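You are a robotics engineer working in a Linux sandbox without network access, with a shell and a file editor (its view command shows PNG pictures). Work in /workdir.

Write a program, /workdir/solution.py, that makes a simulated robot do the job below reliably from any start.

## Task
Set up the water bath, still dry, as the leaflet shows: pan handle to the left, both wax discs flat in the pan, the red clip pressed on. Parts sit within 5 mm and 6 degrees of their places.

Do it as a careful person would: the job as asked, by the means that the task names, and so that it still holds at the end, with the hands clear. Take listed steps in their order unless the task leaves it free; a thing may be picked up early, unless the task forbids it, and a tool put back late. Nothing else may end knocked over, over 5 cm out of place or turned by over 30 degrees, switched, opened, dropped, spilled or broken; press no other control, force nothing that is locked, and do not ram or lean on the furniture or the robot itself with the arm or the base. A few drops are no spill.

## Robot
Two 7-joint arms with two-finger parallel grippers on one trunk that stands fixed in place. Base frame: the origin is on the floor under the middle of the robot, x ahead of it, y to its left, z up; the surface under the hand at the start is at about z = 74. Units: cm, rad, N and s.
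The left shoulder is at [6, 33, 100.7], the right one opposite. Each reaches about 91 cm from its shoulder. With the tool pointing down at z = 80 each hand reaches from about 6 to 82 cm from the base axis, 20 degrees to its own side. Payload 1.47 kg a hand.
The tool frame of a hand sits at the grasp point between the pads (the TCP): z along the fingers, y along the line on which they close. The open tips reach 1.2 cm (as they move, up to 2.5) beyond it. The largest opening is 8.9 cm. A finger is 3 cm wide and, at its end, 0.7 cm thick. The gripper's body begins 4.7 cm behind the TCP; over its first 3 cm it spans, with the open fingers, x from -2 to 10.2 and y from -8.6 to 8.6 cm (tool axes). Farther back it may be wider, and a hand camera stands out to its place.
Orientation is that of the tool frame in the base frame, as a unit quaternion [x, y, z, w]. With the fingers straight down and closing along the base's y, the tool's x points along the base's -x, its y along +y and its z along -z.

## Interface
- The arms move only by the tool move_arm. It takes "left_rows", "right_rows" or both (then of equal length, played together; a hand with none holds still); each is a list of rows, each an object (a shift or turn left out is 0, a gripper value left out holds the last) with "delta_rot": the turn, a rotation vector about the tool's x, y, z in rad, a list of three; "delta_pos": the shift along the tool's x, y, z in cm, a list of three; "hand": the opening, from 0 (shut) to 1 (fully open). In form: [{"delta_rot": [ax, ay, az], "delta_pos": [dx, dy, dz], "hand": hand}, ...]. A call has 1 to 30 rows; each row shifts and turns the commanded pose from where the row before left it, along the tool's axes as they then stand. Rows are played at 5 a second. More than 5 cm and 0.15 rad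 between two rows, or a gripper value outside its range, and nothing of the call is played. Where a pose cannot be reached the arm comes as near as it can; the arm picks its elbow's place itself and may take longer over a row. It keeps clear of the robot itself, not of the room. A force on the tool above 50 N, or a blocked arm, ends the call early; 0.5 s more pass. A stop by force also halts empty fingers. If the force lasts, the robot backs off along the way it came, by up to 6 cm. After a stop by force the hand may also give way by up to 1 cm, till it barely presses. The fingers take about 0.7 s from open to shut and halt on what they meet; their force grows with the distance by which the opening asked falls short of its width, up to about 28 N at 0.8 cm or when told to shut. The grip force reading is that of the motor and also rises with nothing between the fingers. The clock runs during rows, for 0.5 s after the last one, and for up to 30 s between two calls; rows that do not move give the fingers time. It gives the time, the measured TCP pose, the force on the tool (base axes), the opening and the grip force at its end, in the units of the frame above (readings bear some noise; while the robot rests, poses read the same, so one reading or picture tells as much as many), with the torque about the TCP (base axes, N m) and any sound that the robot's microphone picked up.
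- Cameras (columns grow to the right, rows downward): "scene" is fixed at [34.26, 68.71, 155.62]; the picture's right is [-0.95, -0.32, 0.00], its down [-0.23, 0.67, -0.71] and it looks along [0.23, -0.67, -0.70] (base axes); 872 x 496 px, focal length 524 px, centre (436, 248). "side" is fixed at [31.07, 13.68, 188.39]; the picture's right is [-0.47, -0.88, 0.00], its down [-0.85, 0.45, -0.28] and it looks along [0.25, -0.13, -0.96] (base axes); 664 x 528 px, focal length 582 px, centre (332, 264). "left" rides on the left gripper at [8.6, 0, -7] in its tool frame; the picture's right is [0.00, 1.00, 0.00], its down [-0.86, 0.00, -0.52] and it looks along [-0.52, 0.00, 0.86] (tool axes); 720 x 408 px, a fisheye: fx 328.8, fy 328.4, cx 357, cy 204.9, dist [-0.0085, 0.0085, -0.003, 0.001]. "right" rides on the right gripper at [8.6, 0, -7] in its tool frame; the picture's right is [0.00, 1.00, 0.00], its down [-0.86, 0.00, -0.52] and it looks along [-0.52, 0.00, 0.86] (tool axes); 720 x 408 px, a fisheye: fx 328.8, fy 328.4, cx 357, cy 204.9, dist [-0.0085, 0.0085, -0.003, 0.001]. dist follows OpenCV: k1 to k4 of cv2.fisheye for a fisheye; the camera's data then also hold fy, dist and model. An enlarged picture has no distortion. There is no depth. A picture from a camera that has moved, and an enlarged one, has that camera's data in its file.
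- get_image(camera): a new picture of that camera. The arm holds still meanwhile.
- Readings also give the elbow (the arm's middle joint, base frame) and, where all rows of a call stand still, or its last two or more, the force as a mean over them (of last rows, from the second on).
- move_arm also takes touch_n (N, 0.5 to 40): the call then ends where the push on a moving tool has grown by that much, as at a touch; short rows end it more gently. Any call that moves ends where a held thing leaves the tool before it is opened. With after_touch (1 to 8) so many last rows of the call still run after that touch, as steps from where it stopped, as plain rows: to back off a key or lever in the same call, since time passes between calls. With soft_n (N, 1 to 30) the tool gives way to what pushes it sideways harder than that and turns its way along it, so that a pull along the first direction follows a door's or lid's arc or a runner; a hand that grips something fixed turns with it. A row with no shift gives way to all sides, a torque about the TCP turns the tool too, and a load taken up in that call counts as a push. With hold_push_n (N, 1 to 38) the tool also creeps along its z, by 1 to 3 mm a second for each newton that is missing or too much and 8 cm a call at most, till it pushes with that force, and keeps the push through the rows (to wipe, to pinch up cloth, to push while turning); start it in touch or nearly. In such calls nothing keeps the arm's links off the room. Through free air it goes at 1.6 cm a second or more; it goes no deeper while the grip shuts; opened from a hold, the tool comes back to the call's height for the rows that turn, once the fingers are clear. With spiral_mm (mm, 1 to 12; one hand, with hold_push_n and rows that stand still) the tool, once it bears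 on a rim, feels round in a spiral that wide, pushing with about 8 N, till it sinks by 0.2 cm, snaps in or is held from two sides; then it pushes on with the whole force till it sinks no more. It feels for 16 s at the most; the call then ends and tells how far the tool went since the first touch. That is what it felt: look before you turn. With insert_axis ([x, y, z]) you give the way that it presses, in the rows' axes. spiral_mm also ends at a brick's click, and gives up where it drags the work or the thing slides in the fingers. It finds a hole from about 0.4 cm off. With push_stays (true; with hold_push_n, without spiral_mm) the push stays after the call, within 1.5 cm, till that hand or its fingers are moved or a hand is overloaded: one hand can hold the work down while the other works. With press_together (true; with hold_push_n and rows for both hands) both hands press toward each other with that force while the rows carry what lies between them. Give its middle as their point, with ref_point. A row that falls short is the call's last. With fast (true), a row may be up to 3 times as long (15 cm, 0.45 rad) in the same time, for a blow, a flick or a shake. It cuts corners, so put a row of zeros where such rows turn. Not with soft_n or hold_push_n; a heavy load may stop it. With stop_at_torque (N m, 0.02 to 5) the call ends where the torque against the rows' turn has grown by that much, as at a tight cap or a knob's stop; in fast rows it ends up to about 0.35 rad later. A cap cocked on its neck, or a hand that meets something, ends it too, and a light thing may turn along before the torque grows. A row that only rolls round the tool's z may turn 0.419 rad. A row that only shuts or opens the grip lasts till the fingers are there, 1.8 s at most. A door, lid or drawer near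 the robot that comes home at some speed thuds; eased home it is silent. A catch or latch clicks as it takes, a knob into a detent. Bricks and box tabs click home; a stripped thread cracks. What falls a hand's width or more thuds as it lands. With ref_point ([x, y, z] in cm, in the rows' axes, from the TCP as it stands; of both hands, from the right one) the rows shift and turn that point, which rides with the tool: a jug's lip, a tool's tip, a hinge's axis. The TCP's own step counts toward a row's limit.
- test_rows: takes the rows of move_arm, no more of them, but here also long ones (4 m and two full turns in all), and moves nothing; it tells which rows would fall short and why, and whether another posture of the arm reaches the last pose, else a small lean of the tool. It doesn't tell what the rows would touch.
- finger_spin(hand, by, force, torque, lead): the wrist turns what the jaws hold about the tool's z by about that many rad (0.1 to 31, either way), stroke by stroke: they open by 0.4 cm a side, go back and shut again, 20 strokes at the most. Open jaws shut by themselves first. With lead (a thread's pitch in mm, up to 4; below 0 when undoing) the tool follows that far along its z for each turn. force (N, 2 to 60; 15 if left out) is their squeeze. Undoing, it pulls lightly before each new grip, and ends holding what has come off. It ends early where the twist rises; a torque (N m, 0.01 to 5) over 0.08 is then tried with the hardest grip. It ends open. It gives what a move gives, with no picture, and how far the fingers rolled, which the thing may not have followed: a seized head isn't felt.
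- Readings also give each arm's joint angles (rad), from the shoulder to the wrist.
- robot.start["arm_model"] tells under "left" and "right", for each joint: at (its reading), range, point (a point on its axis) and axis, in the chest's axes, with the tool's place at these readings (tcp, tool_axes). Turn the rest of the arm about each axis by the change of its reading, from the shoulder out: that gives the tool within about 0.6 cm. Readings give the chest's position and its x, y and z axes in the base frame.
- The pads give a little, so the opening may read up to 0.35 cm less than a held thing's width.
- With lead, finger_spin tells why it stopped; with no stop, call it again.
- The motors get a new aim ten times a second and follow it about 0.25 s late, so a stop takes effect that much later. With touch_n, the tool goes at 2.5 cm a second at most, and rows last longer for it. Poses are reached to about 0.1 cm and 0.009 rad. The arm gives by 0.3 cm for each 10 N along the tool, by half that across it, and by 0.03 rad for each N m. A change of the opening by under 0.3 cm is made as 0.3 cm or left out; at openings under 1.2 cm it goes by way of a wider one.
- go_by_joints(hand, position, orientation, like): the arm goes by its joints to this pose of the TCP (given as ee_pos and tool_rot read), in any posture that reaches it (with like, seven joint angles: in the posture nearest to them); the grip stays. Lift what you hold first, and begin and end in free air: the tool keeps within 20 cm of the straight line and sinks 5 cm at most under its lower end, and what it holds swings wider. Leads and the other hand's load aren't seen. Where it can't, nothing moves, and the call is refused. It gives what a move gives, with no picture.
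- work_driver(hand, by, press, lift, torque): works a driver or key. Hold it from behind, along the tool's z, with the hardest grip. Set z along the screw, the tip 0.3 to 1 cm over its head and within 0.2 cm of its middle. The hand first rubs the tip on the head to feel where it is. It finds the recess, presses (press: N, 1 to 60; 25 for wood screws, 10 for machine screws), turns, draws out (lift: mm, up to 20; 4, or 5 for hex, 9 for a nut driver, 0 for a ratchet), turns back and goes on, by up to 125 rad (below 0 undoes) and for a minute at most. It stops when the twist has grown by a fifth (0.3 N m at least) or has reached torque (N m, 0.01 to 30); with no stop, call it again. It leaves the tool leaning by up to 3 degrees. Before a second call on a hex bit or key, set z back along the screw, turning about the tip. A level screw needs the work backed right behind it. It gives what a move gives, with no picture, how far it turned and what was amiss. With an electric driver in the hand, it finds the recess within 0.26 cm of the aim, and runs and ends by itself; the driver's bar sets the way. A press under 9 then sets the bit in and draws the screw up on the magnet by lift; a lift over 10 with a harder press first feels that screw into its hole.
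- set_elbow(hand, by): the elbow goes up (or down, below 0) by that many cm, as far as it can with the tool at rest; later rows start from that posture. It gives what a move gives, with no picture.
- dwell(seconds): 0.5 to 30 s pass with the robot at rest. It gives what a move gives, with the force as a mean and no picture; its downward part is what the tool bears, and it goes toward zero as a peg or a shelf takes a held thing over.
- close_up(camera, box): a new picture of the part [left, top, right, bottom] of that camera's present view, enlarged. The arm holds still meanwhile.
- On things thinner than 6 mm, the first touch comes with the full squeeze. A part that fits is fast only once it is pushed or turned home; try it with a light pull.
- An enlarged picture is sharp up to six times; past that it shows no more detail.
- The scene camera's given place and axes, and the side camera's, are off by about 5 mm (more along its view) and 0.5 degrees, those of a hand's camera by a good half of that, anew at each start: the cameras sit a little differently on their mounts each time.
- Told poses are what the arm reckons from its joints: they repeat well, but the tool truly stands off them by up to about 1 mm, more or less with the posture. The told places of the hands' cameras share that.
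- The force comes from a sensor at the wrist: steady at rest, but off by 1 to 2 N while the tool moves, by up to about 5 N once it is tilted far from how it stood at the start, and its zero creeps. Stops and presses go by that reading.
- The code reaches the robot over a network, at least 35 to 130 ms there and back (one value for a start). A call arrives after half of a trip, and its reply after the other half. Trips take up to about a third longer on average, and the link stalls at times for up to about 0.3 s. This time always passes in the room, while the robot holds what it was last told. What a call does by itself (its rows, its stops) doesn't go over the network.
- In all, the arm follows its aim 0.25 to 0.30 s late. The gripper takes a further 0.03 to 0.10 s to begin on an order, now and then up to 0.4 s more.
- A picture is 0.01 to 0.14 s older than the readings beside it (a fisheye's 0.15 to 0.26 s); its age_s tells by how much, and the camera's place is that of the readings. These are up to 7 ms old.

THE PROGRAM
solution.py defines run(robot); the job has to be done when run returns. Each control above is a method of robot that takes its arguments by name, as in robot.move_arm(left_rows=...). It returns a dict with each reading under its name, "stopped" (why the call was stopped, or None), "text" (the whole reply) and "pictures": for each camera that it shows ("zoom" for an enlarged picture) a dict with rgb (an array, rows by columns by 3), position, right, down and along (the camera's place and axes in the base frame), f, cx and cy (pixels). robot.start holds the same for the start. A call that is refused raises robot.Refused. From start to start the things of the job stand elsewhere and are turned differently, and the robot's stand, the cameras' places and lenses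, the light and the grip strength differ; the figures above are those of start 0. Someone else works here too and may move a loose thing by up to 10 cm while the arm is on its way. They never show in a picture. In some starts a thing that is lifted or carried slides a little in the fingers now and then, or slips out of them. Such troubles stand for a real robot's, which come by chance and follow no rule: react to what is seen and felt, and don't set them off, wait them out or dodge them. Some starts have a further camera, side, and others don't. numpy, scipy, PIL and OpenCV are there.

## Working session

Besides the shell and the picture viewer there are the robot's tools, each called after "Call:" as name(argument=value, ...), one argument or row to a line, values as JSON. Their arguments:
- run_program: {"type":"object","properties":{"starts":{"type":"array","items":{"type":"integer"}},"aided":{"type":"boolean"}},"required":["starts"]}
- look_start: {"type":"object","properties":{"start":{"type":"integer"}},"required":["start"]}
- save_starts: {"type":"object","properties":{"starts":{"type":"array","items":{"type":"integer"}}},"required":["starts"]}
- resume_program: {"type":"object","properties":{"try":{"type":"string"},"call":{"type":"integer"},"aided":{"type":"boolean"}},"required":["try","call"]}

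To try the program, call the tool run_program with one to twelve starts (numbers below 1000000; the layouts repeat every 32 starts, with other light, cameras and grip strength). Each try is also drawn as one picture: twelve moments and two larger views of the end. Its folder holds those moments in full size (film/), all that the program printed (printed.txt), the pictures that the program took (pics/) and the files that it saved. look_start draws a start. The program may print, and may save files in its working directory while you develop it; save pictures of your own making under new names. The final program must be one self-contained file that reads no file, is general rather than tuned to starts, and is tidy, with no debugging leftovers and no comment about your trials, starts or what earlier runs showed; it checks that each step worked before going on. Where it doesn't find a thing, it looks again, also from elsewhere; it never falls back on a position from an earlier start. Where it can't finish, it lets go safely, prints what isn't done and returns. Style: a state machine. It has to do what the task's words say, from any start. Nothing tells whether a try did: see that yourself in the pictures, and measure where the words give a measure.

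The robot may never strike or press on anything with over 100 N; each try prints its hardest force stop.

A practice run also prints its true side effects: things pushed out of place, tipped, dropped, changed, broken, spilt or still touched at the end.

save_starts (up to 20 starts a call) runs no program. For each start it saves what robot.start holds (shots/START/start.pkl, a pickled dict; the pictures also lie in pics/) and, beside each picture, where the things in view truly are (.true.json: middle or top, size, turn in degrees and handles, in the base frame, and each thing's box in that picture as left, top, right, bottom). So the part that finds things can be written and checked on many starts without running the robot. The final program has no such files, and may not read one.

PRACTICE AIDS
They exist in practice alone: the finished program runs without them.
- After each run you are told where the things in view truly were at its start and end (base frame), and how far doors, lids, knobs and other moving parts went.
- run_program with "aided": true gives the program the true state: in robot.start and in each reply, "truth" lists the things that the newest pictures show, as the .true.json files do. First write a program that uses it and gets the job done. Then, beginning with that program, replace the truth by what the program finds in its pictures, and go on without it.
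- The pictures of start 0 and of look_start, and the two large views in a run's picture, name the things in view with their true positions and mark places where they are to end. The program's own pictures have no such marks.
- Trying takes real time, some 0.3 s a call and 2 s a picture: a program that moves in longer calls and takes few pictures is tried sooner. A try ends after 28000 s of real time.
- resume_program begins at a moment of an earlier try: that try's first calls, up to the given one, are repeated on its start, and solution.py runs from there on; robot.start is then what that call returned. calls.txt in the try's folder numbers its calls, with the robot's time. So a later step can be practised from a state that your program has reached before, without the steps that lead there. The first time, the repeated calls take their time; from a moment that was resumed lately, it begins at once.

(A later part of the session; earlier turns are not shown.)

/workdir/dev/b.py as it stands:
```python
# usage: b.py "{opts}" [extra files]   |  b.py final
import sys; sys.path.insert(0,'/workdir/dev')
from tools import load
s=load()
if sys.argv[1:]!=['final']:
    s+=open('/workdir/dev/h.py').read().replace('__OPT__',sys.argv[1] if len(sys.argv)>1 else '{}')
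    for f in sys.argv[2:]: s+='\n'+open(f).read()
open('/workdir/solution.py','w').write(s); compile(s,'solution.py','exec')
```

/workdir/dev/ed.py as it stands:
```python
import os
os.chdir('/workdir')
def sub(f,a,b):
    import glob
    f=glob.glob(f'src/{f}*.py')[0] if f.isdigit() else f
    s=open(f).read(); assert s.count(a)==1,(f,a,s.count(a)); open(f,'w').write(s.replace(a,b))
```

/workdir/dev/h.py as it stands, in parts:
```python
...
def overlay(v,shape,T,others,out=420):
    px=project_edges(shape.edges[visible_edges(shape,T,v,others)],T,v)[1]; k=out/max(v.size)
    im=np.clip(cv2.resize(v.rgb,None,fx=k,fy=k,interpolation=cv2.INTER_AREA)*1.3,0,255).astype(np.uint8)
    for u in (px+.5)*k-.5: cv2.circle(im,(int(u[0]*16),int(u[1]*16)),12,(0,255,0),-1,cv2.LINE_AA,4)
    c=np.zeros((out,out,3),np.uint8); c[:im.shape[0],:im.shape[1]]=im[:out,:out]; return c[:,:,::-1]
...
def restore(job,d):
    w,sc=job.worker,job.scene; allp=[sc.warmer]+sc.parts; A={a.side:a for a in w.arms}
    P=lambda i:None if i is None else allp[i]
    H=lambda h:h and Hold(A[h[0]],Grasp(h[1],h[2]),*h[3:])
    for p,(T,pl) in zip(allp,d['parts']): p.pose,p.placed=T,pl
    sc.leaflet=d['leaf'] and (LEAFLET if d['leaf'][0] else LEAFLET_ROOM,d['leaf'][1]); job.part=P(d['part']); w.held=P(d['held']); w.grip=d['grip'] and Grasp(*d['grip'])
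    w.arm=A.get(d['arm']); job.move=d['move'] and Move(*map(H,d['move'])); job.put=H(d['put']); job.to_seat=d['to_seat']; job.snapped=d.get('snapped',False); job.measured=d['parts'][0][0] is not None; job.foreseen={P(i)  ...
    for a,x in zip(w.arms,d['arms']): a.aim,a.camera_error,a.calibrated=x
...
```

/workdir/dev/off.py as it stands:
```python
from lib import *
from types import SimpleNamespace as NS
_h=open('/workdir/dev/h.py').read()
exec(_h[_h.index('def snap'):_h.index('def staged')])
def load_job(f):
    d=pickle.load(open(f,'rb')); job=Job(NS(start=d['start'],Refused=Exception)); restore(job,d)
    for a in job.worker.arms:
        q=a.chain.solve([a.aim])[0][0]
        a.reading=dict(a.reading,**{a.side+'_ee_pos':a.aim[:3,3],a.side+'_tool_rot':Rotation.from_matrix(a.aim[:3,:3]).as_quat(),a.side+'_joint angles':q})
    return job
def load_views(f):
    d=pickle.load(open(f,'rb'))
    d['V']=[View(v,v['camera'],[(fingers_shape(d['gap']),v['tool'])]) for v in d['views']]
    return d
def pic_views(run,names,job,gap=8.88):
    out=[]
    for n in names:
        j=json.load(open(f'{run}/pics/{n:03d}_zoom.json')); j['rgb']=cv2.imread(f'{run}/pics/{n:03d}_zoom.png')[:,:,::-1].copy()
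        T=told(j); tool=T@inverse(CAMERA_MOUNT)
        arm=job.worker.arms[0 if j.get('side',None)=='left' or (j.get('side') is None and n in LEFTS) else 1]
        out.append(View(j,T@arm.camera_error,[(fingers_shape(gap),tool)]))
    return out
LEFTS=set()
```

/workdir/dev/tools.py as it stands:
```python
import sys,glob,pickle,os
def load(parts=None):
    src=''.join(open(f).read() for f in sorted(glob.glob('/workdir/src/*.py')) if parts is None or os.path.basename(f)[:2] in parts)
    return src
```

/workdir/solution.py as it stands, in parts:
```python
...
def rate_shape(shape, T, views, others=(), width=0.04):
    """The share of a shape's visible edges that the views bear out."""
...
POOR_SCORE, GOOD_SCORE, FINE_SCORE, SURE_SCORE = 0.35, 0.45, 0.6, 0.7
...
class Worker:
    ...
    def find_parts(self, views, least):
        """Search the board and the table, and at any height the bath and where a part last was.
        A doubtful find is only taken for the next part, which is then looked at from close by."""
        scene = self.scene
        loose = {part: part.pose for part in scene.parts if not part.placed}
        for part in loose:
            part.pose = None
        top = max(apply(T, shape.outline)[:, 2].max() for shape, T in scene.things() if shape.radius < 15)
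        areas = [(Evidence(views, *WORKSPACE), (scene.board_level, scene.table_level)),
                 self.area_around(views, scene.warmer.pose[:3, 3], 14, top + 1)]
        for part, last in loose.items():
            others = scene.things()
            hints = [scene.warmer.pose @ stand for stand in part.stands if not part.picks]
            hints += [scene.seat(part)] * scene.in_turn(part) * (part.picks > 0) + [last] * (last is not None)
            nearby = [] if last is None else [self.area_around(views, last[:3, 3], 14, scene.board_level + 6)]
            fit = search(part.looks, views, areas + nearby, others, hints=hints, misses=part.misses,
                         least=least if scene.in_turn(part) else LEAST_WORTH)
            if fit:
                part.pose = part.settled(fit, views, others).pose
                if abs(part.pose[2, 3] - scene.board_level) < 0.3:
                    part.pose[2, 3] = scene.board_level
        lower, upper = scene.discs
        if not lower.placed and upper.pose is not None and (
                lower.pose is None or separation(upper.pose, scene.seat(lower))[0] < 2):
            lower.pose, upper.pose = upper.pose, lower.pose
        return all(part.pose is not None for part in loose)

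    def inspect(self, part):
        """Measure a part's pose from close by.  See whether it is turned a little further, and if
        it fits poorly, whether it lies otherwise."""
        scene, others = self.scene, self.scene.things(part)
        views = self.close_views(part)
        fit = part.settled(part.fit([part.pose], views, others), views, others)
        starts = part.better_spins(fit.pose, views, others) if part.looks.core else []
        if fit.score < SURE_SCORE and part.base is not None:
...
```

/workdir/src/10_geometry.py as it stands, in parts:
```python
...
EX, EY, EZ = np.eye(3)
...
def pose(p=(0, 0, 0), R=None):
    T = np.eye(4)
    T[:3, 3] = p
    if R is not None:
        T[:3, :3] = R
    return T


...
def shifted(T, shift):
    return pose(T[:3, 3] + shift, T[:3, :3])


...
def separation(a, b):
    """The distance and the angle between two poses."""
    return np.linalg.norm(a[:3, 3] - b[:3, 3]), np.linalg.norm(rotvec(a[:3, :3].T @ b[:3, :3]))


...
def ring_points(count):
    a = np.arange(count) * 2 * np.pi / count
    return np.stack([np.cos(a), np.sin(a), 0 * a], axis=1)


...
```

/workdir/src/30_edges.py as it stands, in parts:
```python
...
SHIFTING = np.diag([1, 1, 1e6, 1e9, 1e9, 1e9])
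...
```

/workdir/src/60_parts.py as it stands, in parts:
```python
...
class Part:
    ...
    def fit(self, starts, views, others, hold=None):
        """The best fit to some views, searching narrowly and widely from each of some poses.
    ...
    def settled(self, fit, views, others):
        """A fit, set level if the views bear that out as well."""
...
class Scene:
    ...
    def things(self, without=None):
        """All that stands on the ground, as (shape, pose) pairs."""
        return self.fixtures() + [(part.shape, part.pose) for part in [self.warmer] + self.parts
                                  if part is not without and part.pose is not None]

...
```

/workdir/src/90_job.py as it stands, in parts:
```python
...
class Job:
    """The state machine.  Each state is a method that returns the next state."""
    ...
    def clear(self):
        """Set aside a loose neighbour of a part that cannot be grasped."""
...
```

View /workdir/tmp/a.png

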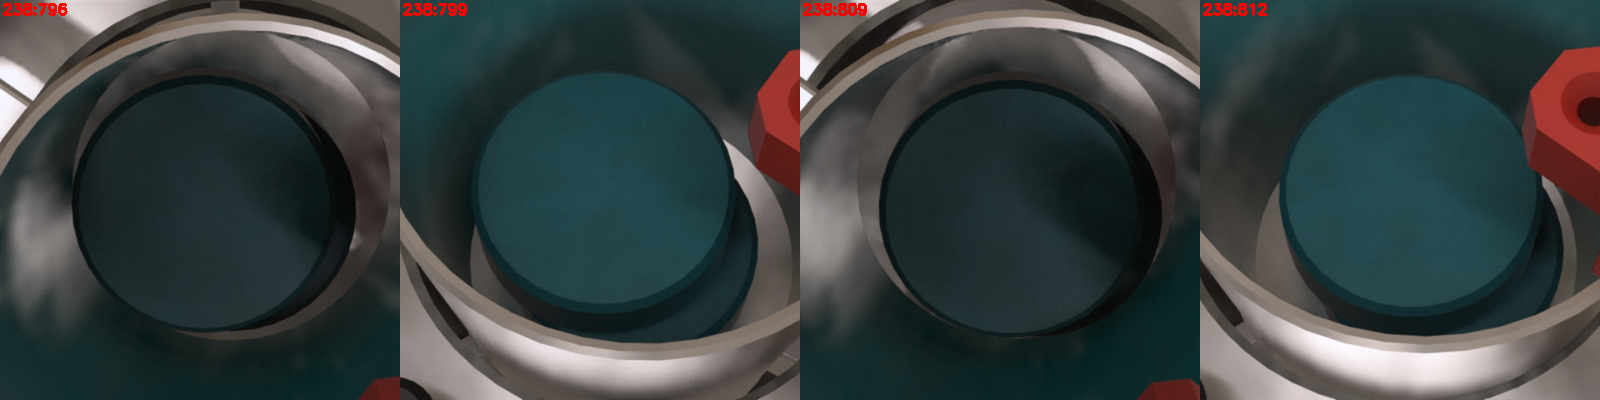

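```bash
cd /workdir && cat > tmp/low.py <<'E'
import sys,glob,time; sys.path.insert(0,'/workdir/dev')
import off
from off import *
job=load_job('runs/076_start238/s529_CHOOSE.pkl'); sc=job.scene
lower,upper=sc.discs
ims=[]
for names in ((796,799),(809,812)):
    j=json.load(open(f'runs/069_start238/pics/{names[0]}_zoom.json'))
    print({k:v for k,v in j.items()})
    for side in (0,1):
        off.LEFTS.clear()
        if side==0: off.LEFTS.update(names)
        V=pic_views('runs/069_start238',names,job)
        oth=sc.things(upper)
        fu=upper.settled(upper.fit([upper.pose]+[shifted(upper.pose,s) for s in .5*ring_points(6)],V,oth),V,oth); upper.pose=fu.pose
        print(side,'upper',round(fu.score,2),fu.count,fu.pose[:3,3])
        base=shifted(upper.pose,-1.6*EZ)
        starts=[base]+[shifted(base,s) for s in .5*ring_points(6)]
        for s in starts:
            f=lower.fit([s],V,sc.things(lower),SHIFTING); print('   ',round(f.score,2),np.round(f.scores,2),f.count,(f.pose-upper.pose)[:3,3])
        f=lower.fit(starts,V,sc.things(lower),SHIFTING); print('  best',round(f.score,2),f.count,(f.pose-upper.pose)[:3,3])
        ims+= [overlay(v,[(lower.shape,f.pose)],sc.things(lower),crop=False,out=400) for v in V] if side==0 else []
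cv2.imwrite('tmp/a.png',np.hstack(ims)[:,:,::-1])
E
python3 tmp/low.py
```

```text
{'position': [67.86, 6.23, 109.98], 'right': [0.504, -0.8637, -0.0033], 'down': [-0.8404, -0.4913, 0.229], 'along': [-0.1995, -0.1127, -0.9734], 'f': 2192.6, 'cx': 363.3, 'cy': 366.2, 'age_s': 0.205}
0 upper 0.72 252 [62.989  3.567 85.285]
    0.24 [0.27 0.13] 44 [ 0.064  0.021 -1.6  ]
    0.3 [0.34 0.13] 55 [ 0.096  0.189 -1.6  ]
    0.29 [0.33 0.18] 50 [ 0.172  0.361 -1.6  ]
    0.29 [0.32 0.24] 44 [-0.065  0.17  -1.6  ]
    0.27 [0.32 0.17] 44 [-0.05   0.183 -1.6  ]
    0.78 [0.75 0.84] 66 [-0.165 -0.749 -1.6  ]
    0.78 [0.75 0.84] 66 [-0.163 -0.749 -1.6  ]
  best 0.78 66 [-0.165 -0.749 -1.6  ]
1 upper 0.8 243 [63.02   3.112 85.294]
    0.24 [0.27 0.21] 27 [-0.015 -0.007 -1.6  ]
    0.35 [0.35  nan] 60 [ 0.296  0.246 -1.6  ]
    0.36 [0.36  nan] 59 [ 0.298  0.229 -1.6  ]
    0.29 [0.32 0.23] 53 [-0.247  0.284 -1.6  ]
    0.24 [0.25 0.23] 27 [-0.166  0.055 -1.6  ]
    0.73 [0.72 0.76] 59 [-0.156 -0.783 -1.6  ]
    0.73 [0.72 0.76] 59 [-0.156 -0.784 -1.6  ]
  best 0.73 59 [-0.156 -0.784 -1.6  ]
{'position': [67.93, 5.6, 109.89], 'right': [0.4976, -0.8674, -0.003], 'down': [-0.8437, -0.4848, 0.2307], 'along': [-0.2015, -0.1122, -0.973], 'f': 2192.6, 'cx': 359.9, 'cy': 366.2, 'age_s': 0.203}
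0 upper 0.76 235 [63.019  2.751 85.251]
    0.24 [0.25 0.22] 21 [-0.028 -0.064 -1.6  ]
    0.25 [0.25  nan] 56 [ 0.313  0.067 -1.6  ]
    0.26 [0.26  nan] 40 [ 0.193 -0.015 -1.6  ]
    0.23 [0.23 0.24] 61 [-0.425  0.428 -1.6  ]
    0.22 [0.24 0.15] 35 [-0.017  0.056 -1.6  ]
    0.34 [0.4  0.26] 24 [-0.05  -0.324 -1.6  ]
    0.7 [0.68 0.77] 51 [-0.199 -0.744 -1.6  ]
  best 0.7 51 [-0.199 -0.744 -1.6  ]
1 upper 0.8 206 [63.049  2.297 85.268]
    0.0 [] 0 [-0.139 -0.093 -1.6  ]
    0.31 [0.31  nan] 33 [ 0.116 -0.049 -1.6  ]
    0.31 [0.31  nan] 29 [ 0.034  0.016 -1.6  ]
    0.23 [0.23 0.23] 62 [-0.415  0.422 -1.6  ]
    0.0 [nan nan] 0 [-0.234 -0.186 -1.6  ]
    0.0 [] 0 [-0.155 -0.301 -1.6  ]
    0.34 [0.32 0.43] 42 [ 0.149 -0.41  -1.6  ]
  best 0.34 42 [ 0.149 -0.41  -1.6  ]
```

View /workdir/tmp/a.png

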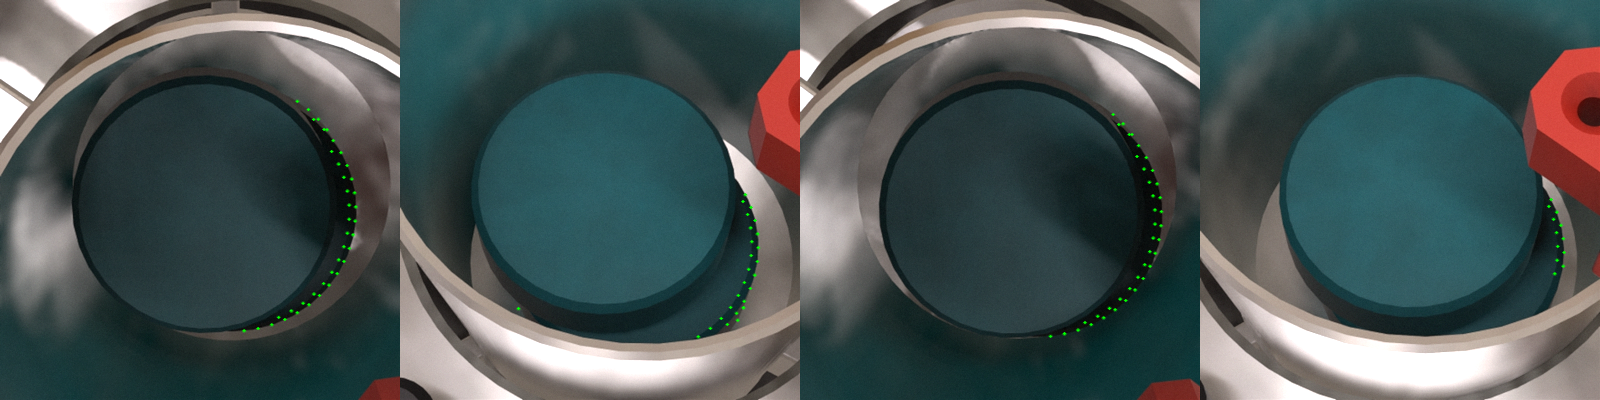

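```bash
cd /workdir && cat > tmp/low2.py <<'E'
import sys,glob,time; sys.path.insert(0,'/workdir/dev')
from off import *
start=pickle.load(open(sorted(glob.glob('runs/076_start238/s*_FINISH.pkl'))[0],'rb'))['start']
for f in sorted(glob.glob('runs/0[37]*/v*_insp_upper.pkl')):
    d=load_views(f); job=Job(NS(start=start,Refused=Exception)); restore(job,d['scene'])
    sc=job.scene; lower,upper=sc.discs; V=d['V']
    if not lower.placed or separation(upper.pose,lower.pose)[0]>3: continue
    oth=sc.things(lower); t=time.process_time()
    a=lower.fit([lower.pose]+[shifted(lower.pose,s) for s in .5*ring_points(6)],V,oth,SHIFTING)
    b=lower.fit([lower.pose]+[shifted(lower.pose,s) for r in(.5,.9) for s in r*ring_points(6)],V,oth,SHIFTING)
    print(f[5:22],'off upper %.2f'%np.linalg.norm((lower.pose-upper.pose)[:2,3]),'| %.2f %3d %.2f'%(a.score,a.count,separation(a.pose,lower.pose)[0]),'| %.2f %3d %.2f'%(b.score,b.count,separation(b.pose,lower.pose)[0]),'%.1fs'%(time.process_time()-t))
E
timeout 570 python3 tmp/low2.py
```

```text
030_start0/v306_i off upper 0.84 | 0.82 113 0.01 | 0.82 113 0.01 2.1s
030_start0/v372_i off upper 0.80 | 0.85 130 0.01 | 0.85 130 0.01 2.1s
030_start0/v455_i off upper 0.92 | 0.92 133 0.10 | 0.92 133 0.10 2.2s
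030_start1/v404_i off upper 0.20 | 0.83  44 0.09 | 0.83  44 0.09 2.0s
030_start1/v550_i off upper 0.29 | 0.84  46 0.17 | 0.84  46 0.17 1.9s
030_start1/v611_i off upper 0.29 | 0.77  48 0.19 | 0.77  48 0.19 2.0s
030_start3/v329_i off upper 0.73 | 0.86  83 0.01 | 0.86  83 0.01 2.0s
030_start3/v420_i off upper 0.42 | 0.76  80 0.32 | 0.76  80 0.32 2.0s
030_start3/v491_i off upper 0.57 | 0.73  74 0.18 | 0.73  74 0.18 2.0s
035_start3/v337_i off upper 0.71 | 0.88  50 0.00 | 0.88  50 0.00 2.0s
035_start3/v351_i off upper 0.53 | 0.91  26 0.00 | 0.91  26 0.00 1.9s
035_start3/v364_i off upper 0.28 | 0.88  42 0.00 | 0.88  42 0.00 2.0s
035_start3/v378_i off upper 0.78 | 0.87  50 0.00 | 0.87  50 0.00 2.0s
035_start3/v391_i off upper 0.63 | 0.96  58 0.00 | 0.96  58 0.00 2.0s
035_start3/v405_i off upper 0.33 | 0.92  74 0.00 | 0.93  75 0.00 2.0s
036_start1/v355_i off upper 0.11 | 0.79  57 0.00 | 0.79  57 0.00 2.0s
036_start1/v484_i off upper 0.13 | 0.91  36 0.00 | 0.91  36 0.00 1.9s
036_start1/v520_i off upper 0.11 | 0.78  67 0.00 | 0.78  67 0.00 2.0s
036_start1/v554_i off upper 0.10 | 0.74  68 0.01 | 0.74  68 0.01 1.9s
036_start1/v634_i off upper 0.13 | 0.94  35 0.00 | 0.94  35 0.00 1.9s
036_start1/v687_i off upper 0.11 | 0.82  71 0.00 | 0.82  71 0.00 2.0s
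036_start2/v265_i off upper 0.12 | 0.85  49 0.00 | 0.85  49 0.00 1.9s
036_start2/v354_i off upper 0.19 | 0.83  18 0.06 | 0.83  19 0.06 1.9s
036_start2/v408_i off upper 0.19 | 0.65   9 0.07 | 0.68   8 0.06 1.9s
036_start2/v587_i off upper 0.19 | 0.65  59 0.32 | 0.65  59 0.32 1.9s
036_start4/v403_i off upper 0.65 | 0.78  57 0.00 | 0.78  57 0.00 1.8s
036_start4/v421_i off upper 0.15 | 0.79  52 0.01 | 0.79  52 0.01 1.9s
036_start4/v434_i off upper 0.24 | 0.81  83 0.00 | 0.81  83 0.00 1.9s
036_start4/v497_i off upper 0.24 | 0.82  83 0.00 | 0.82  83 0.00 2.0s
036_start4/v620_i off upper 0.17 | 0.79  64 0.00 | 0.79  64 0.00 1.9s
036_start7/v282_i off upper 0.46 | 0.83 103 0.00 | 0.83 103 0.00 2.0s
036_start7/v295_i off upper 0.06 | 0.81  43 0.00 | 0.81  43 0.00 1.9s
036_start7/v395_i off upper 0.05 | 0.78  39 0.00 | 0.78  39 0.00 1.9s
036_start7/v507_i off upper 0.05 | 0.86  49 0.00 | 0.86  49 0.00 1.4s
036_start7/v554_i off upper 0.17 | 0.93   9 0.10 | 0.93   9 0.10 1.4s
036_start8/v334_i off upper 0.06 | 0.78  35 0.00 | 0.78  35 0.00 1.9s
036_start8/v412_i off upper 0.03 | 0.87  40 0.00 | 0.87  40 0.00 1.9s
036_start8/v473_i off upper 0.05 | 0.78  40 0.01 | 0.78  40 0.01 2.0s
037_start2/v520_i off upper 0.12 | 0.33  81 0.65 | 0.35  62 0.64 1.1s
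076_start238/v485 off upper 0.12 | 0.92  16 0.23 | 0.92  16 0.23 1.8s
076_start238/v523 off upper 0.22 | 0.55  29 0.18 | 0.57  28 0.18 1.8s
076_start238/v598 off upper 0.24 | 0.60  10 0.44 | 0.65   9 0.43 1.9s
```

```bash
cd /workdir && python3 - <<'E'
import sys; sys.path.insert(0,'dev')
from ed import sub
sub('80','''        lower, upper = scene.discs
        if part is upper and lower.placed:
            starts = [lower.pose] + [shifted(lower.pose, shift) for shift in 0.5 * ring_points(6)]
            fit = lower.fit(starts, views, scene.things(lower), SHIFTING)
            if fit.score > SURE_SCORE and fit.count > 20:
                lower.pose = fit.pose
''','''        lower, upper = scene.discs
        if part is upper and lower.placed:
            self.follow_covered(lower, views)

    def follow_covered(self, part, views):
        """Follow a part by the little that shows of it, if that leaves no doubt."""
        others = self.scene.things(part)
        shifts = np.vstack([np.zeros(3), 0.5 * ring_points(6), 0.9 * ring_points(6)])
        fit = part.fit([shifted(part.pose, shift) for shift in shifts], views, others, SHIFTING)
        unmoved = rate_shape(part.shape, part.pose, views, others)
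        if fit.count > 20 and fit.score > np.clip(unmoved.score + 0.3, FINE_SCORE, SURE_SCORE):
            part.pose = fit.pose
''')
E
python3 dev/b.py final; awk 'length>120' solution.py; python3 -c "import solution"; wc solution.py; sed -n 1,30p solution.py; grep -n -i -E "debug|todo|trial|start [0-9]|pickle|open\(|truth|earlier run" solution.py; python3 -m pyflakes solution.py 2>&1 | head; cp -r src tmp/src_bak13
```

```text
  2648  15437 129080 solution.py
"""Set up the water bath as its leaflet shows it.

The parts are found by fitting edge models to close-ups of the hand cameras.  Grasps and
places are chosen against a collision and reach model.  A state machine (`Job`, at the end)
puts the parts on the warmer in the leaflet's order: pot, trivet, collar, pan, wax discs,
clip, thermometer.

    START -> SURVEY -> REVIEW -> CHOOSE -> ... -> REVIEW -> CHOOSE -> FINISH
    each part:  CHOOSE -> CHECK -> PLAN -> PICK -> CARRY (-> ALIGN) -> PLACE -> CHECK (-> PRESS)

SET_DOWN, CLEAR and SHOVE deal with a part that cannot be taken to its seat as it lies.
ADJUST, CENTRE, TURN and NUDGE put right what sits a little off.  Any trouble leads to RECOVER
and a new SURVEY.  FINISH leaves the hands clear and tells what is not done.

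Units: cm, N, rad.  A pose is a 4 x 4 matrix in the robot's base frame.
"""
import heapq
import itertools
from contextlib import suppress
from dataclasses import dataclass, field, replace
from enum import Enum, auto
from functools import cached_property, lru_cache

import cv2
import numpy as np
from scipy import ndimage
from scipy.spatial import ConvexHull
from scipy.spatial.transform import Rotation
python3.13: No module named pyflakes
```

```bash
cd /workdir && cat src/70_planner.py
```

```text
# ---------------------------------------------------------------------------------------------
# Planning
# ---------------------------------------------------------------------------------------------

LEAST_ROOM, TRAVEL_ROOM, STANDOFF_ROOM = 0.15, 1.5, 2.0
TRAVEL_HEIGHT, LIFT, RUN_UP = 4.0, 4.5, 0.65
HEADROOM = Shape([Tube(0, 0.2, 1, 16)])


@dataclass
class Hold:
    """A hand on a part that lies at `place`.  Opened to `gap`, the hand comes and goes along
    the shift `standoff`."""
    arm: Arm
    grasp: Grasp
    place: np.ndarray
    gap: float
    standoff: np.ndarray
    cost: float

    @property
    def tool(self):
        return self.place @ self.grasp.tool


def reach_costs(arm, tools, rise):
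    """The strain of taking each tool pose and of rising from it; infinite out of reach."""
    costs = np.full(len(tools), np.inf)
    slant = angle_between(tools[:, :3, 2], -EZ)
    index = np.flatnonzero(slant < 80 * DEG)
    if len(index):
        low, low_reached = arm.chain.solve(tools[index])
        high, high_reached = arm.chain.solve(tools[index] + pose(rise * EZ) - np.eye(4), low)
        strain = np.maximum(arm.chain.strain(low), arm.chain.strain(high)) + 0.8 * slant[index] ** 3
        costs[index] = np.where(low_reached & high_reached, strain, np.inf)
    return costs


class Site:
    """The ways for an arm to hold a part at one of some poses, of which lower ones are better.
    With a `hover`, the part is put there from that high above; with none, it is taken away."""

    def __init__(self, arm, shape, grasps, places, things, ground, hover=None):
        self.arm, self.shape, self.grasps, self.places = arm, shape, grasps, np.array(places)
        self.things, self.ground, self.hover = things, ground, hover
        self.openings = (0.7, 1.6) if hover else (1.6, 0.8)
        self._costs, self._holds = {}, {}

    def bar(self, indices):
        self._costs.update((index, np.array([np.inf])) for index in indices)

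    def least_costs(self, indices):
        """Lower bounds for the costs of some grasps."""
        fresh = [index for index in indices if index not in self._costs]
        if fresh:
            tools = self.places @ np.array([self.grasps[index].tool for index in fresh])[:, None]
            costs = reach_costs(self.arm, tools.reshape(-1, 4, 4), self.hover or LIFT)
            heights = self.places[:, 2, 3] - self.places[:, 2, 3].min()
            self._costs.update(zip(fresh, costs.reshape(len(fresh), -1) + heights))
        return np.array([self._costs[index].min() for index in indices])

    def hold(self, index):
        """The best hold with one of the grasps, or None."""
        if index not in self._holds:
            self.least_costs([index])
            best, costs = None, self._costs[index]
            for k in np.argsort(costs):
                if costs[k] >= (best.cost - 0.3 if best else np.inf):
                    break
                hold = self._try(self.grasps[index], self.places[k], costs[k])
                if hold and (best is None or hold.cost < best.cost):
                    best = hold
            self._holds[index], self._costs[index] = best, np.array([best.cost if best else np.inf])
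        return self._holds[index]

    def _try(self, grasp, place, cost):
        """The hold with the opening and the way out that leave most room, or None."""
        tool, shut = place @ grasp.tool, hand_shape(grasp.width)
        if clearance(shut, tool, self.ground, 1) < 0.1 or any(
                clearance(shut, shifted(tool, up * EZ), self.things, 1) < LEAST_ROOM
                for up in np.arange(0, self.hover or 1, 1.5)):
            return None
        sunk = 0.0 if self.hover else clearance(self.shape, place, self.things, 0)
        ways = [-tool[:3, 2], unit(EZ - tool[2, 1] * tool[:3, 1])]
        if sunk < -0.3 and tilt(place) < 15 * DEG:
            ways = [place[:3, 2]]
        elif angle_between(*ways) < 5 * DEG:
            ways.pop()
        best = None
        for extra, way in itertools.product(self.openings, ways):
            gap = min(grasp.width + extra, FULL_GAP)
            room, length = self._way_out(hand_shape(gap), tool, way, place, sunk)
            total = cost + 3 * max(0.4 * self.openings[0] - room, 0) + 0.2 * (extra > self.openings[0])
            if room >= LEAST_ROOM and (best is None or total < best.cost) \
                    and self.arm.chain.solve([shifted(tool, length * way)])[1][0]:
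                best = Hold(self.arm, grasp, place, gap, length * way, total)
            if best and room >= 0.4 * extra:
                break
        return best

    def _way_out(self, hand, tool, way, place, sunk):
        """The least room of the open hand along a way, and how far it must go to be clear.  A part
        that is taken along may be as much `sunk` into its stand as it is at first."""
        things, least = self.things + [(self.shape, place)], np.inf
        for length in (0, 1, 2, 3, 4.5, 6, 7.5, 9, 10.5, 12, 14, 16, 18):
            room = clearance(hand, shifted(tool, length * way), things, STANDOFF_ROOM)
            least, clear = min(least, room), room >= STANDOFF_ROOM
            if length and not self.hover and least >= LEAST_ROOM:
                carried = clearance(self.shape, shifted(place, length * way), self.things, TRAVEL_ROOM)
                if carried < sunk - 0.2:
                    break
                clear = clear and carried >= TRAVEL_ROOM and length * way[2] > TRAVEL_HEIGHT + 0.2
            if clear or least < LEAST_ROOM:
                return least, length
        return 0.0, 0.0


def best_move(sources, targets, limit=np.inf):
    """The cheapest pair of holds, with one arm and one grasp, from some sites to others."""
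    options = []
    for source, target in zip(sources, targets):
        indices = np.arange(len(source.grasps))
        bounds = source.least_costs(indices) + [grasp.cost for grasp in source.grasps]
        indices = indices[np.isfinite(bounds)]
        options += [(bound, index, source, target)
                    for index, bound in zip(indices, bounds[indices] + target.least_costs(indices))]
    best = None
    for bound, index, source, target in sorted(options, key=lambda option: option[0]):
        if bound >= limit:
            break
        pick = source.hold(index)
        put = pick and target.hold(index)
        if put and pick.grasp.cost + pick.cost + put.cost < limit:
            best = Move(pick, put)
            limit = best.cost - 0.2
    return best


@dataclass
class Move:
    """The holds with which a part is taken up and put down."""
    pick: Hold
    put: Hold

    @property
    def cost(self):
        return self.pick.grasp.cost + self.pick.cost + self.put.cost


class Planner:
    """Chooses how a part gets to its seat: at once, or by way of a free spot on the board."""

    def __init__(self, scene, arms, part, grasps=None):
        self.scene, self.arms, self.part, self.grasps = scene, arms, part, grasps or part.grasps
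        self.now, self.then = scene.things(part), scene.things_at_turn(part)
        self.sources = self.sites([part.pose], self.now)
        self.seats = self.seat_sites(part.alike(scene.seat(part)))

    def seat_sites(self, seats):
        """For each arm, the ways to put the part in one of some seats."""
        sites = self.sites([shifted(T, fall * EZ) for T in seats for fall in self.part.falls],
                           self.then, self.part.hover)
        for site in sites:
            site.bar([index for index, grasp in enumerate(self.grasps) if not grasp.seats])
        return sites

    def sites(self, places, things, hover=None):
        return [Site(arm, self.part.shape, self.grasps, places, things, self.scene.ground(), hover)
                for arm in self.arms]

    def direct(self, limit=np.inf):
        """The move to the seat, once it is the part's turn."""
        return best_move(self.sites([self.part.pose], self.then), self.seats, limit)

    def drag(self, place):
        """A move to a place close by, without a lift; or None."""
        return best_move(self.sites([self.part.pose], self.now, 1.0), self.sites([place], self.now, 1.0))

    def hold_in_place(self):
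        """A hold on the part that leaves it where it is, or None."""
        move = self.drag(self.part.pose)
        return move and move.pick

    def free_spots(self, stance):
        """Groups of poses on the board in which the part would have nothing close beside it, within
        it or over it; best first."""
        shape, warmer = self.part.shape, self.scene.warmer.pose
        lying = pose(-stance @ shape.centre * [1, 1, 0] - (shape.outline @ stance[2]).min() * EZ, stance)
        column = Shape([prism(apply(lying, shape.outline)[:, :2], 0, 10, "none")])
        skins = np.vstack([apply(inverse(warmer) @ T, other.skin) for other, T in self.now + self.then])
        spots = []
        for x, y in itertools.product(range(-32, 33, 4), range(-13, 12, 4)):
            frames = [T for T in (pose((x, y, 0), turn(yaw * EZ)) for yaw in yaws(8))
                      if np.all(BOARD.solids[0].distance(apply(T, column.outline) * [1, 1, 0] - EZ) < 0)]
            rooms = [column.gap_to(apply(inverse(T), skins), 7) for T in frames]
            places = [warmer @ T @ lying for T, room in zip(frames, rooms) if room > 1.5]
            if places:
                way = separation(places[0], self.part.pose)[0]
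                spots.append((0.05 * way + 0.06 * abs(x) - np.sum(rooms) / 8, places))
        return [places for _, places in sorted(spots, key=lambda spot: spot[0])]

    def by_spot(self, limit, stance=None, targets=None):
        """A move to a spot from which the seat, or other targets, can be reached, for less than
        `limit` in all."""
        stance = self.part.looks.stances[0] if stance is None else stance
        best = None
        for tried, places in enumerate(self.free_spots(stance)[:20]):
            for place in places:
                first = best_move(self.sources, self.sites(self.part.alike(place), self.now, LIFT), limit)
                second = first and best_move(self.sites([place], self.then), targets or self.seats, limit - first.cost)
                if second:
                    best, limit = first, first.cost + second.cost
            if best and tried >= 1:
                break
        return best

    def detour(self):
        """A move to a spot from which the part can go on, with the part as nearly righted as can be."""
        stances = [self.part.looks.stances[0]]
        if angle_between(self.part.pose[2, :3], stances[0][2]) > 20 * DEG:
            stances += [*self.part.halfway, self.part.pose[:3, :3]]
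        better = []
        for stance in stances:
            move = self.by_spot(np.inf, stance, better and self.sites(better, self.now, LIFT))
            if move:
                return move
            better += [T for places in self.free_spots(stance)[:4] for T in places]
        return None

    def slides(self, way):
        """The shifts along a level way over which the part can slide without meeting a thing or falling."""
        part, under = self.part, self.now + self.scene.ground()
        least = min(clearance(part.shape, shifted(part.pose, 0.5 * EZ), self.now, 1), 0.3) - 0.1

        def free(shift):
            below = [part.foot + shift - 0.5 * EZ]
            return (clearance(part.shape, shifted(part.pose, shift + 0.5 * EZ), self.now, 1) >= least
                    and any(shape.gap_to(apply(inverse(T), below), 1) <= 0.3 for shape, T in under))

        return list(itertools.takewhile(free, np.outer(np.arange(0.7, 13, 0.7), way)))

    def tips_behind(self, way):
        """Grasps that put the shut fingertips a run-up behind the part, for a push along `way`."""
        part, tips = self.part, []
        for point, tip in itertools.product((part.foot, part.top - 1.2 * EZ), LOOSE_TOUCHES):
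            behind = part.shape.radius + 5
            while behind > 0:
                room = clearance(hand_shape(0), shifted(tip.tool, point - behind * way), [(part.shape, part.pose)], 3)
                if room < 0:
                    tool = shifted(tip.tool, point - (behind + RUN_UP) * way)
                    tips.append(Grasp(inverse(part.pose) @ tool, 0, tip.cost + point[2] - part.foot[2]))
                    break
                behind -= room + 0.05
        return tips

    def tips_on_top(self, _way):
        """Grasps that put the shut fingertips just over the part."""
        part = self.part
        return [Grasp(inverse(part.pose) @ shifted(tip.tool, part.top), 0, tip.cost) for tip in LOOSE_TOUCHES]

    def shove(self, tips):
        """A push that gives the part more room, or None."""
        part = self.part

        def worth(shift):
            return clearance(HEADROOM, pose(part.top + shift), self.now, 9) - 0.15 * np.linalg.norm(shift)

        bests = [max(shifts, key=worth) for shifts in map(self.slides, ring_points(12)) if shifts]
        for shift in sorted(bests, key=worth, reverse=True):
            if worth(shift) < worth(np.zeros(3)) + 0.2:
                break
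            if move := self.push(tips, shift, self.now):
                return move
        return None

    def push(self, tips, shift, things):
        """The fingertips at the part, before and after they slide it by a shift among some things; or None."""
        planner, place = Planner(self.scene, self.arms, self.part, tips(unit(shift))), self.part.pose
        move = best_move(planner.sites([place], self.now, 1.0), planner.sites([shifted(place, shift)], things, 1.0))
        if move and all(clearance(hand_shape(0), shifted(move.pick.tool, share * shift), things, 1) > LEAST_ROOM
                        for share in np.linspace(0, 1, 8)):
            return move
        return None


class NoWay(Trouble):
    """A hand cannot be taken to where it is wanted."""


def route(arm, target, bodies, scene, things):
    """Tool poses that lead to a target.  The straight way is raised and drawn towards the shoulder,
    as far as reach and the things in the way ask; if that won't do, the tool is also leant.
    `bodies` are the (shape, pose) pairs that ride with the tool."""
    first, last = arm.chain.solve([arm.aim, target])[0]
    first[6] = arm.joints[6] + wrap(first[6] - arm.joints[6])
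    count = int(max(separation(arm.aim, target)[0] / 3, np.abs(last - first).max() / 0.13)) + 2
    line = arm.chain.forward(np.linspace(first, last, count))[0]
    line[:, :3, 3] = np.linspace(arm.aim[:3, 3], target[:3, 3], count)
    line[0], line[-1] = arm.aim, target
    inward = unit((arm.chain.points[0] - line[count // 2, :3, 3]) * [1, 1, 0])
    grid = np.tile(line[:, None, None], (1, 16, 5, 1, 1))
    grid[..., :3, 3] += 1.5 * np.arange(16)[:, None, None] * EZ + 2.5 * np.arange(5)[:, None] * inward
    seeds = np.tile(np.linspace(first, last, count)[:, None, None], (1, 16, 5, 1))
    reached = np.zeros(grid.shape[:3], bool)
    reached[[0, -1], 0, 0] = True
    for _ in range(6):
        reached[~reached] = arm.chain.solve(grid[~reached], seeds[~reached])[1]
        path = shortest_path(grid, reached, bodies, things, scene.board_level + TRAVEL_HEIGHT)
        if path or reached.all():
            break
        grid[~reached, :3, :3] = turn(5 * DEG * np.cross(EZ, inward)) @ grid[~reached, :3, :3]
    if not path:
        raise NoWay(f"the {arm.side} hand finds no free way")
    return path


def shortest_path(grid, reached, bodies, things, floor):
    """The poses from the first to the last of a grid's lowest line, or None.  Where there is
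    little room, or under the `floor`, the path only goes straight up or down."""
    start, goal = (0, 0, 0), (len(grid) - 1, 0, 0)

    @lru_cache(maxsize=None)
    def room(node):
        return min(clearance(shape, grid[node] @ T, things, TRAVEL_ROOM) for shape, T in bodies)

    def roomy(node):
        lowest = min(apply(grid[node] @ T, shape.outline)[:, 2].min() for shape, T in bodies)
        return lowest > floor and room(node) >= TRAVEL_ROOM

    def length(a, b):
        return np.linalg.norm(np.subtract(a, b) * [3, 1.5, 3.5])

    queue, done = [(0.0, 0.0, [start])], set()
    while queue:
        _, cost, path = heapq.heappop(queue)
        node = path[-1]
        sideways = len(path) > 1 and node[::2] != path[-2][::2]
        if node in done or (sideways and not roomy(node)) \
                or room(node) < min(LEAST_ROOM, room(start) - 0.1, room(goal) - 0.1):
            continue
        if node == goal:
            return [grid[step] for step in path[1:]]
        done.add(node)
        steps = itertools.product((0, 1), (-1, 0, 1), (-1, 0, 1)) if roomy(node) else ((0, -1, 0), (0, 1, 0))
        for step in steps:
            ahead = tuple(int(k) for k in np.add(node, step))
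            if min(ahead) >= 0 and np.all(np.less(ahead, reached.shape)) and reached[ahead] and ahead not in done:
                further = cost + length(node, ahead)
                heapq.heappush(queue, (further + 1.2 * length(ahead, goal), further, path + [ahead]))
    return None


def vantages(arm, shape, T, things, ground, attitudes, room):
    """Two tool poses, with some `room` about the hand, from which its camera sees much of a
    thing from different sides; or none.  `attitudes` are the outward yaws and the leans to try."""
    centre, tools, costs = apply(T, shape.centre), [], []
    for further, yaw, lean in itertools.product((0, 6, 14), *attitudes):
        R = tool_down(yaw * arm.outward * DEG, lean * DEG)
        eye = centre - (15 + 1.3 * shape.radius + further) * R @ CAMERA_MOUNT[:3, 2]
        tools.append(camera_over(eye, R))
        costs.append(0.06 * further)
    tools = np.array(tools)
    costs += reach_costs(arm, tools, 1.5)
    eyes, joints = (tools @ CAMERA_MOUNT)[:, :3, 3], arm.chain.solve(tools)[0]
    for k in np.flatnonzero(np.isfinite(costs)):
        if clearance(hand_shape(FULL_GAP), tools[k], things + ground + [(shape, T)], room) < room:
            costs[k] = np.inf
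        else:
            edges = apply(T, shape.edges[facing_edges(shape, apply(inverse(T), eyes[k])), :3])
            costs[k] += 5 * np.mean(~in_sight(edges, eyes[k], things + [(fingers_shape(FULL_GAP), tools[k])]))
    apart = angle_between(eyes[:, None] - centre, eyes[None] - centre)
    pairs = ((costs + 0.15 * np.linalg.norm(joints - arm.joints, axis=1))[:, None] + costs[None]
             + 0.15 * np.linalg.norm(joints[:, None] - joints[None], axis=2)
             + 6 * np.maximum(40 * DEG - apart, 0))
    return [tools[k] for k in np.unravel_index(pairs.argmin(), pairs.shape) if np.isfinite(pairs.min())]
```

```bash
cd /workdir && cp solution.py tmp/final_077.py
```

```text
(no output)
```

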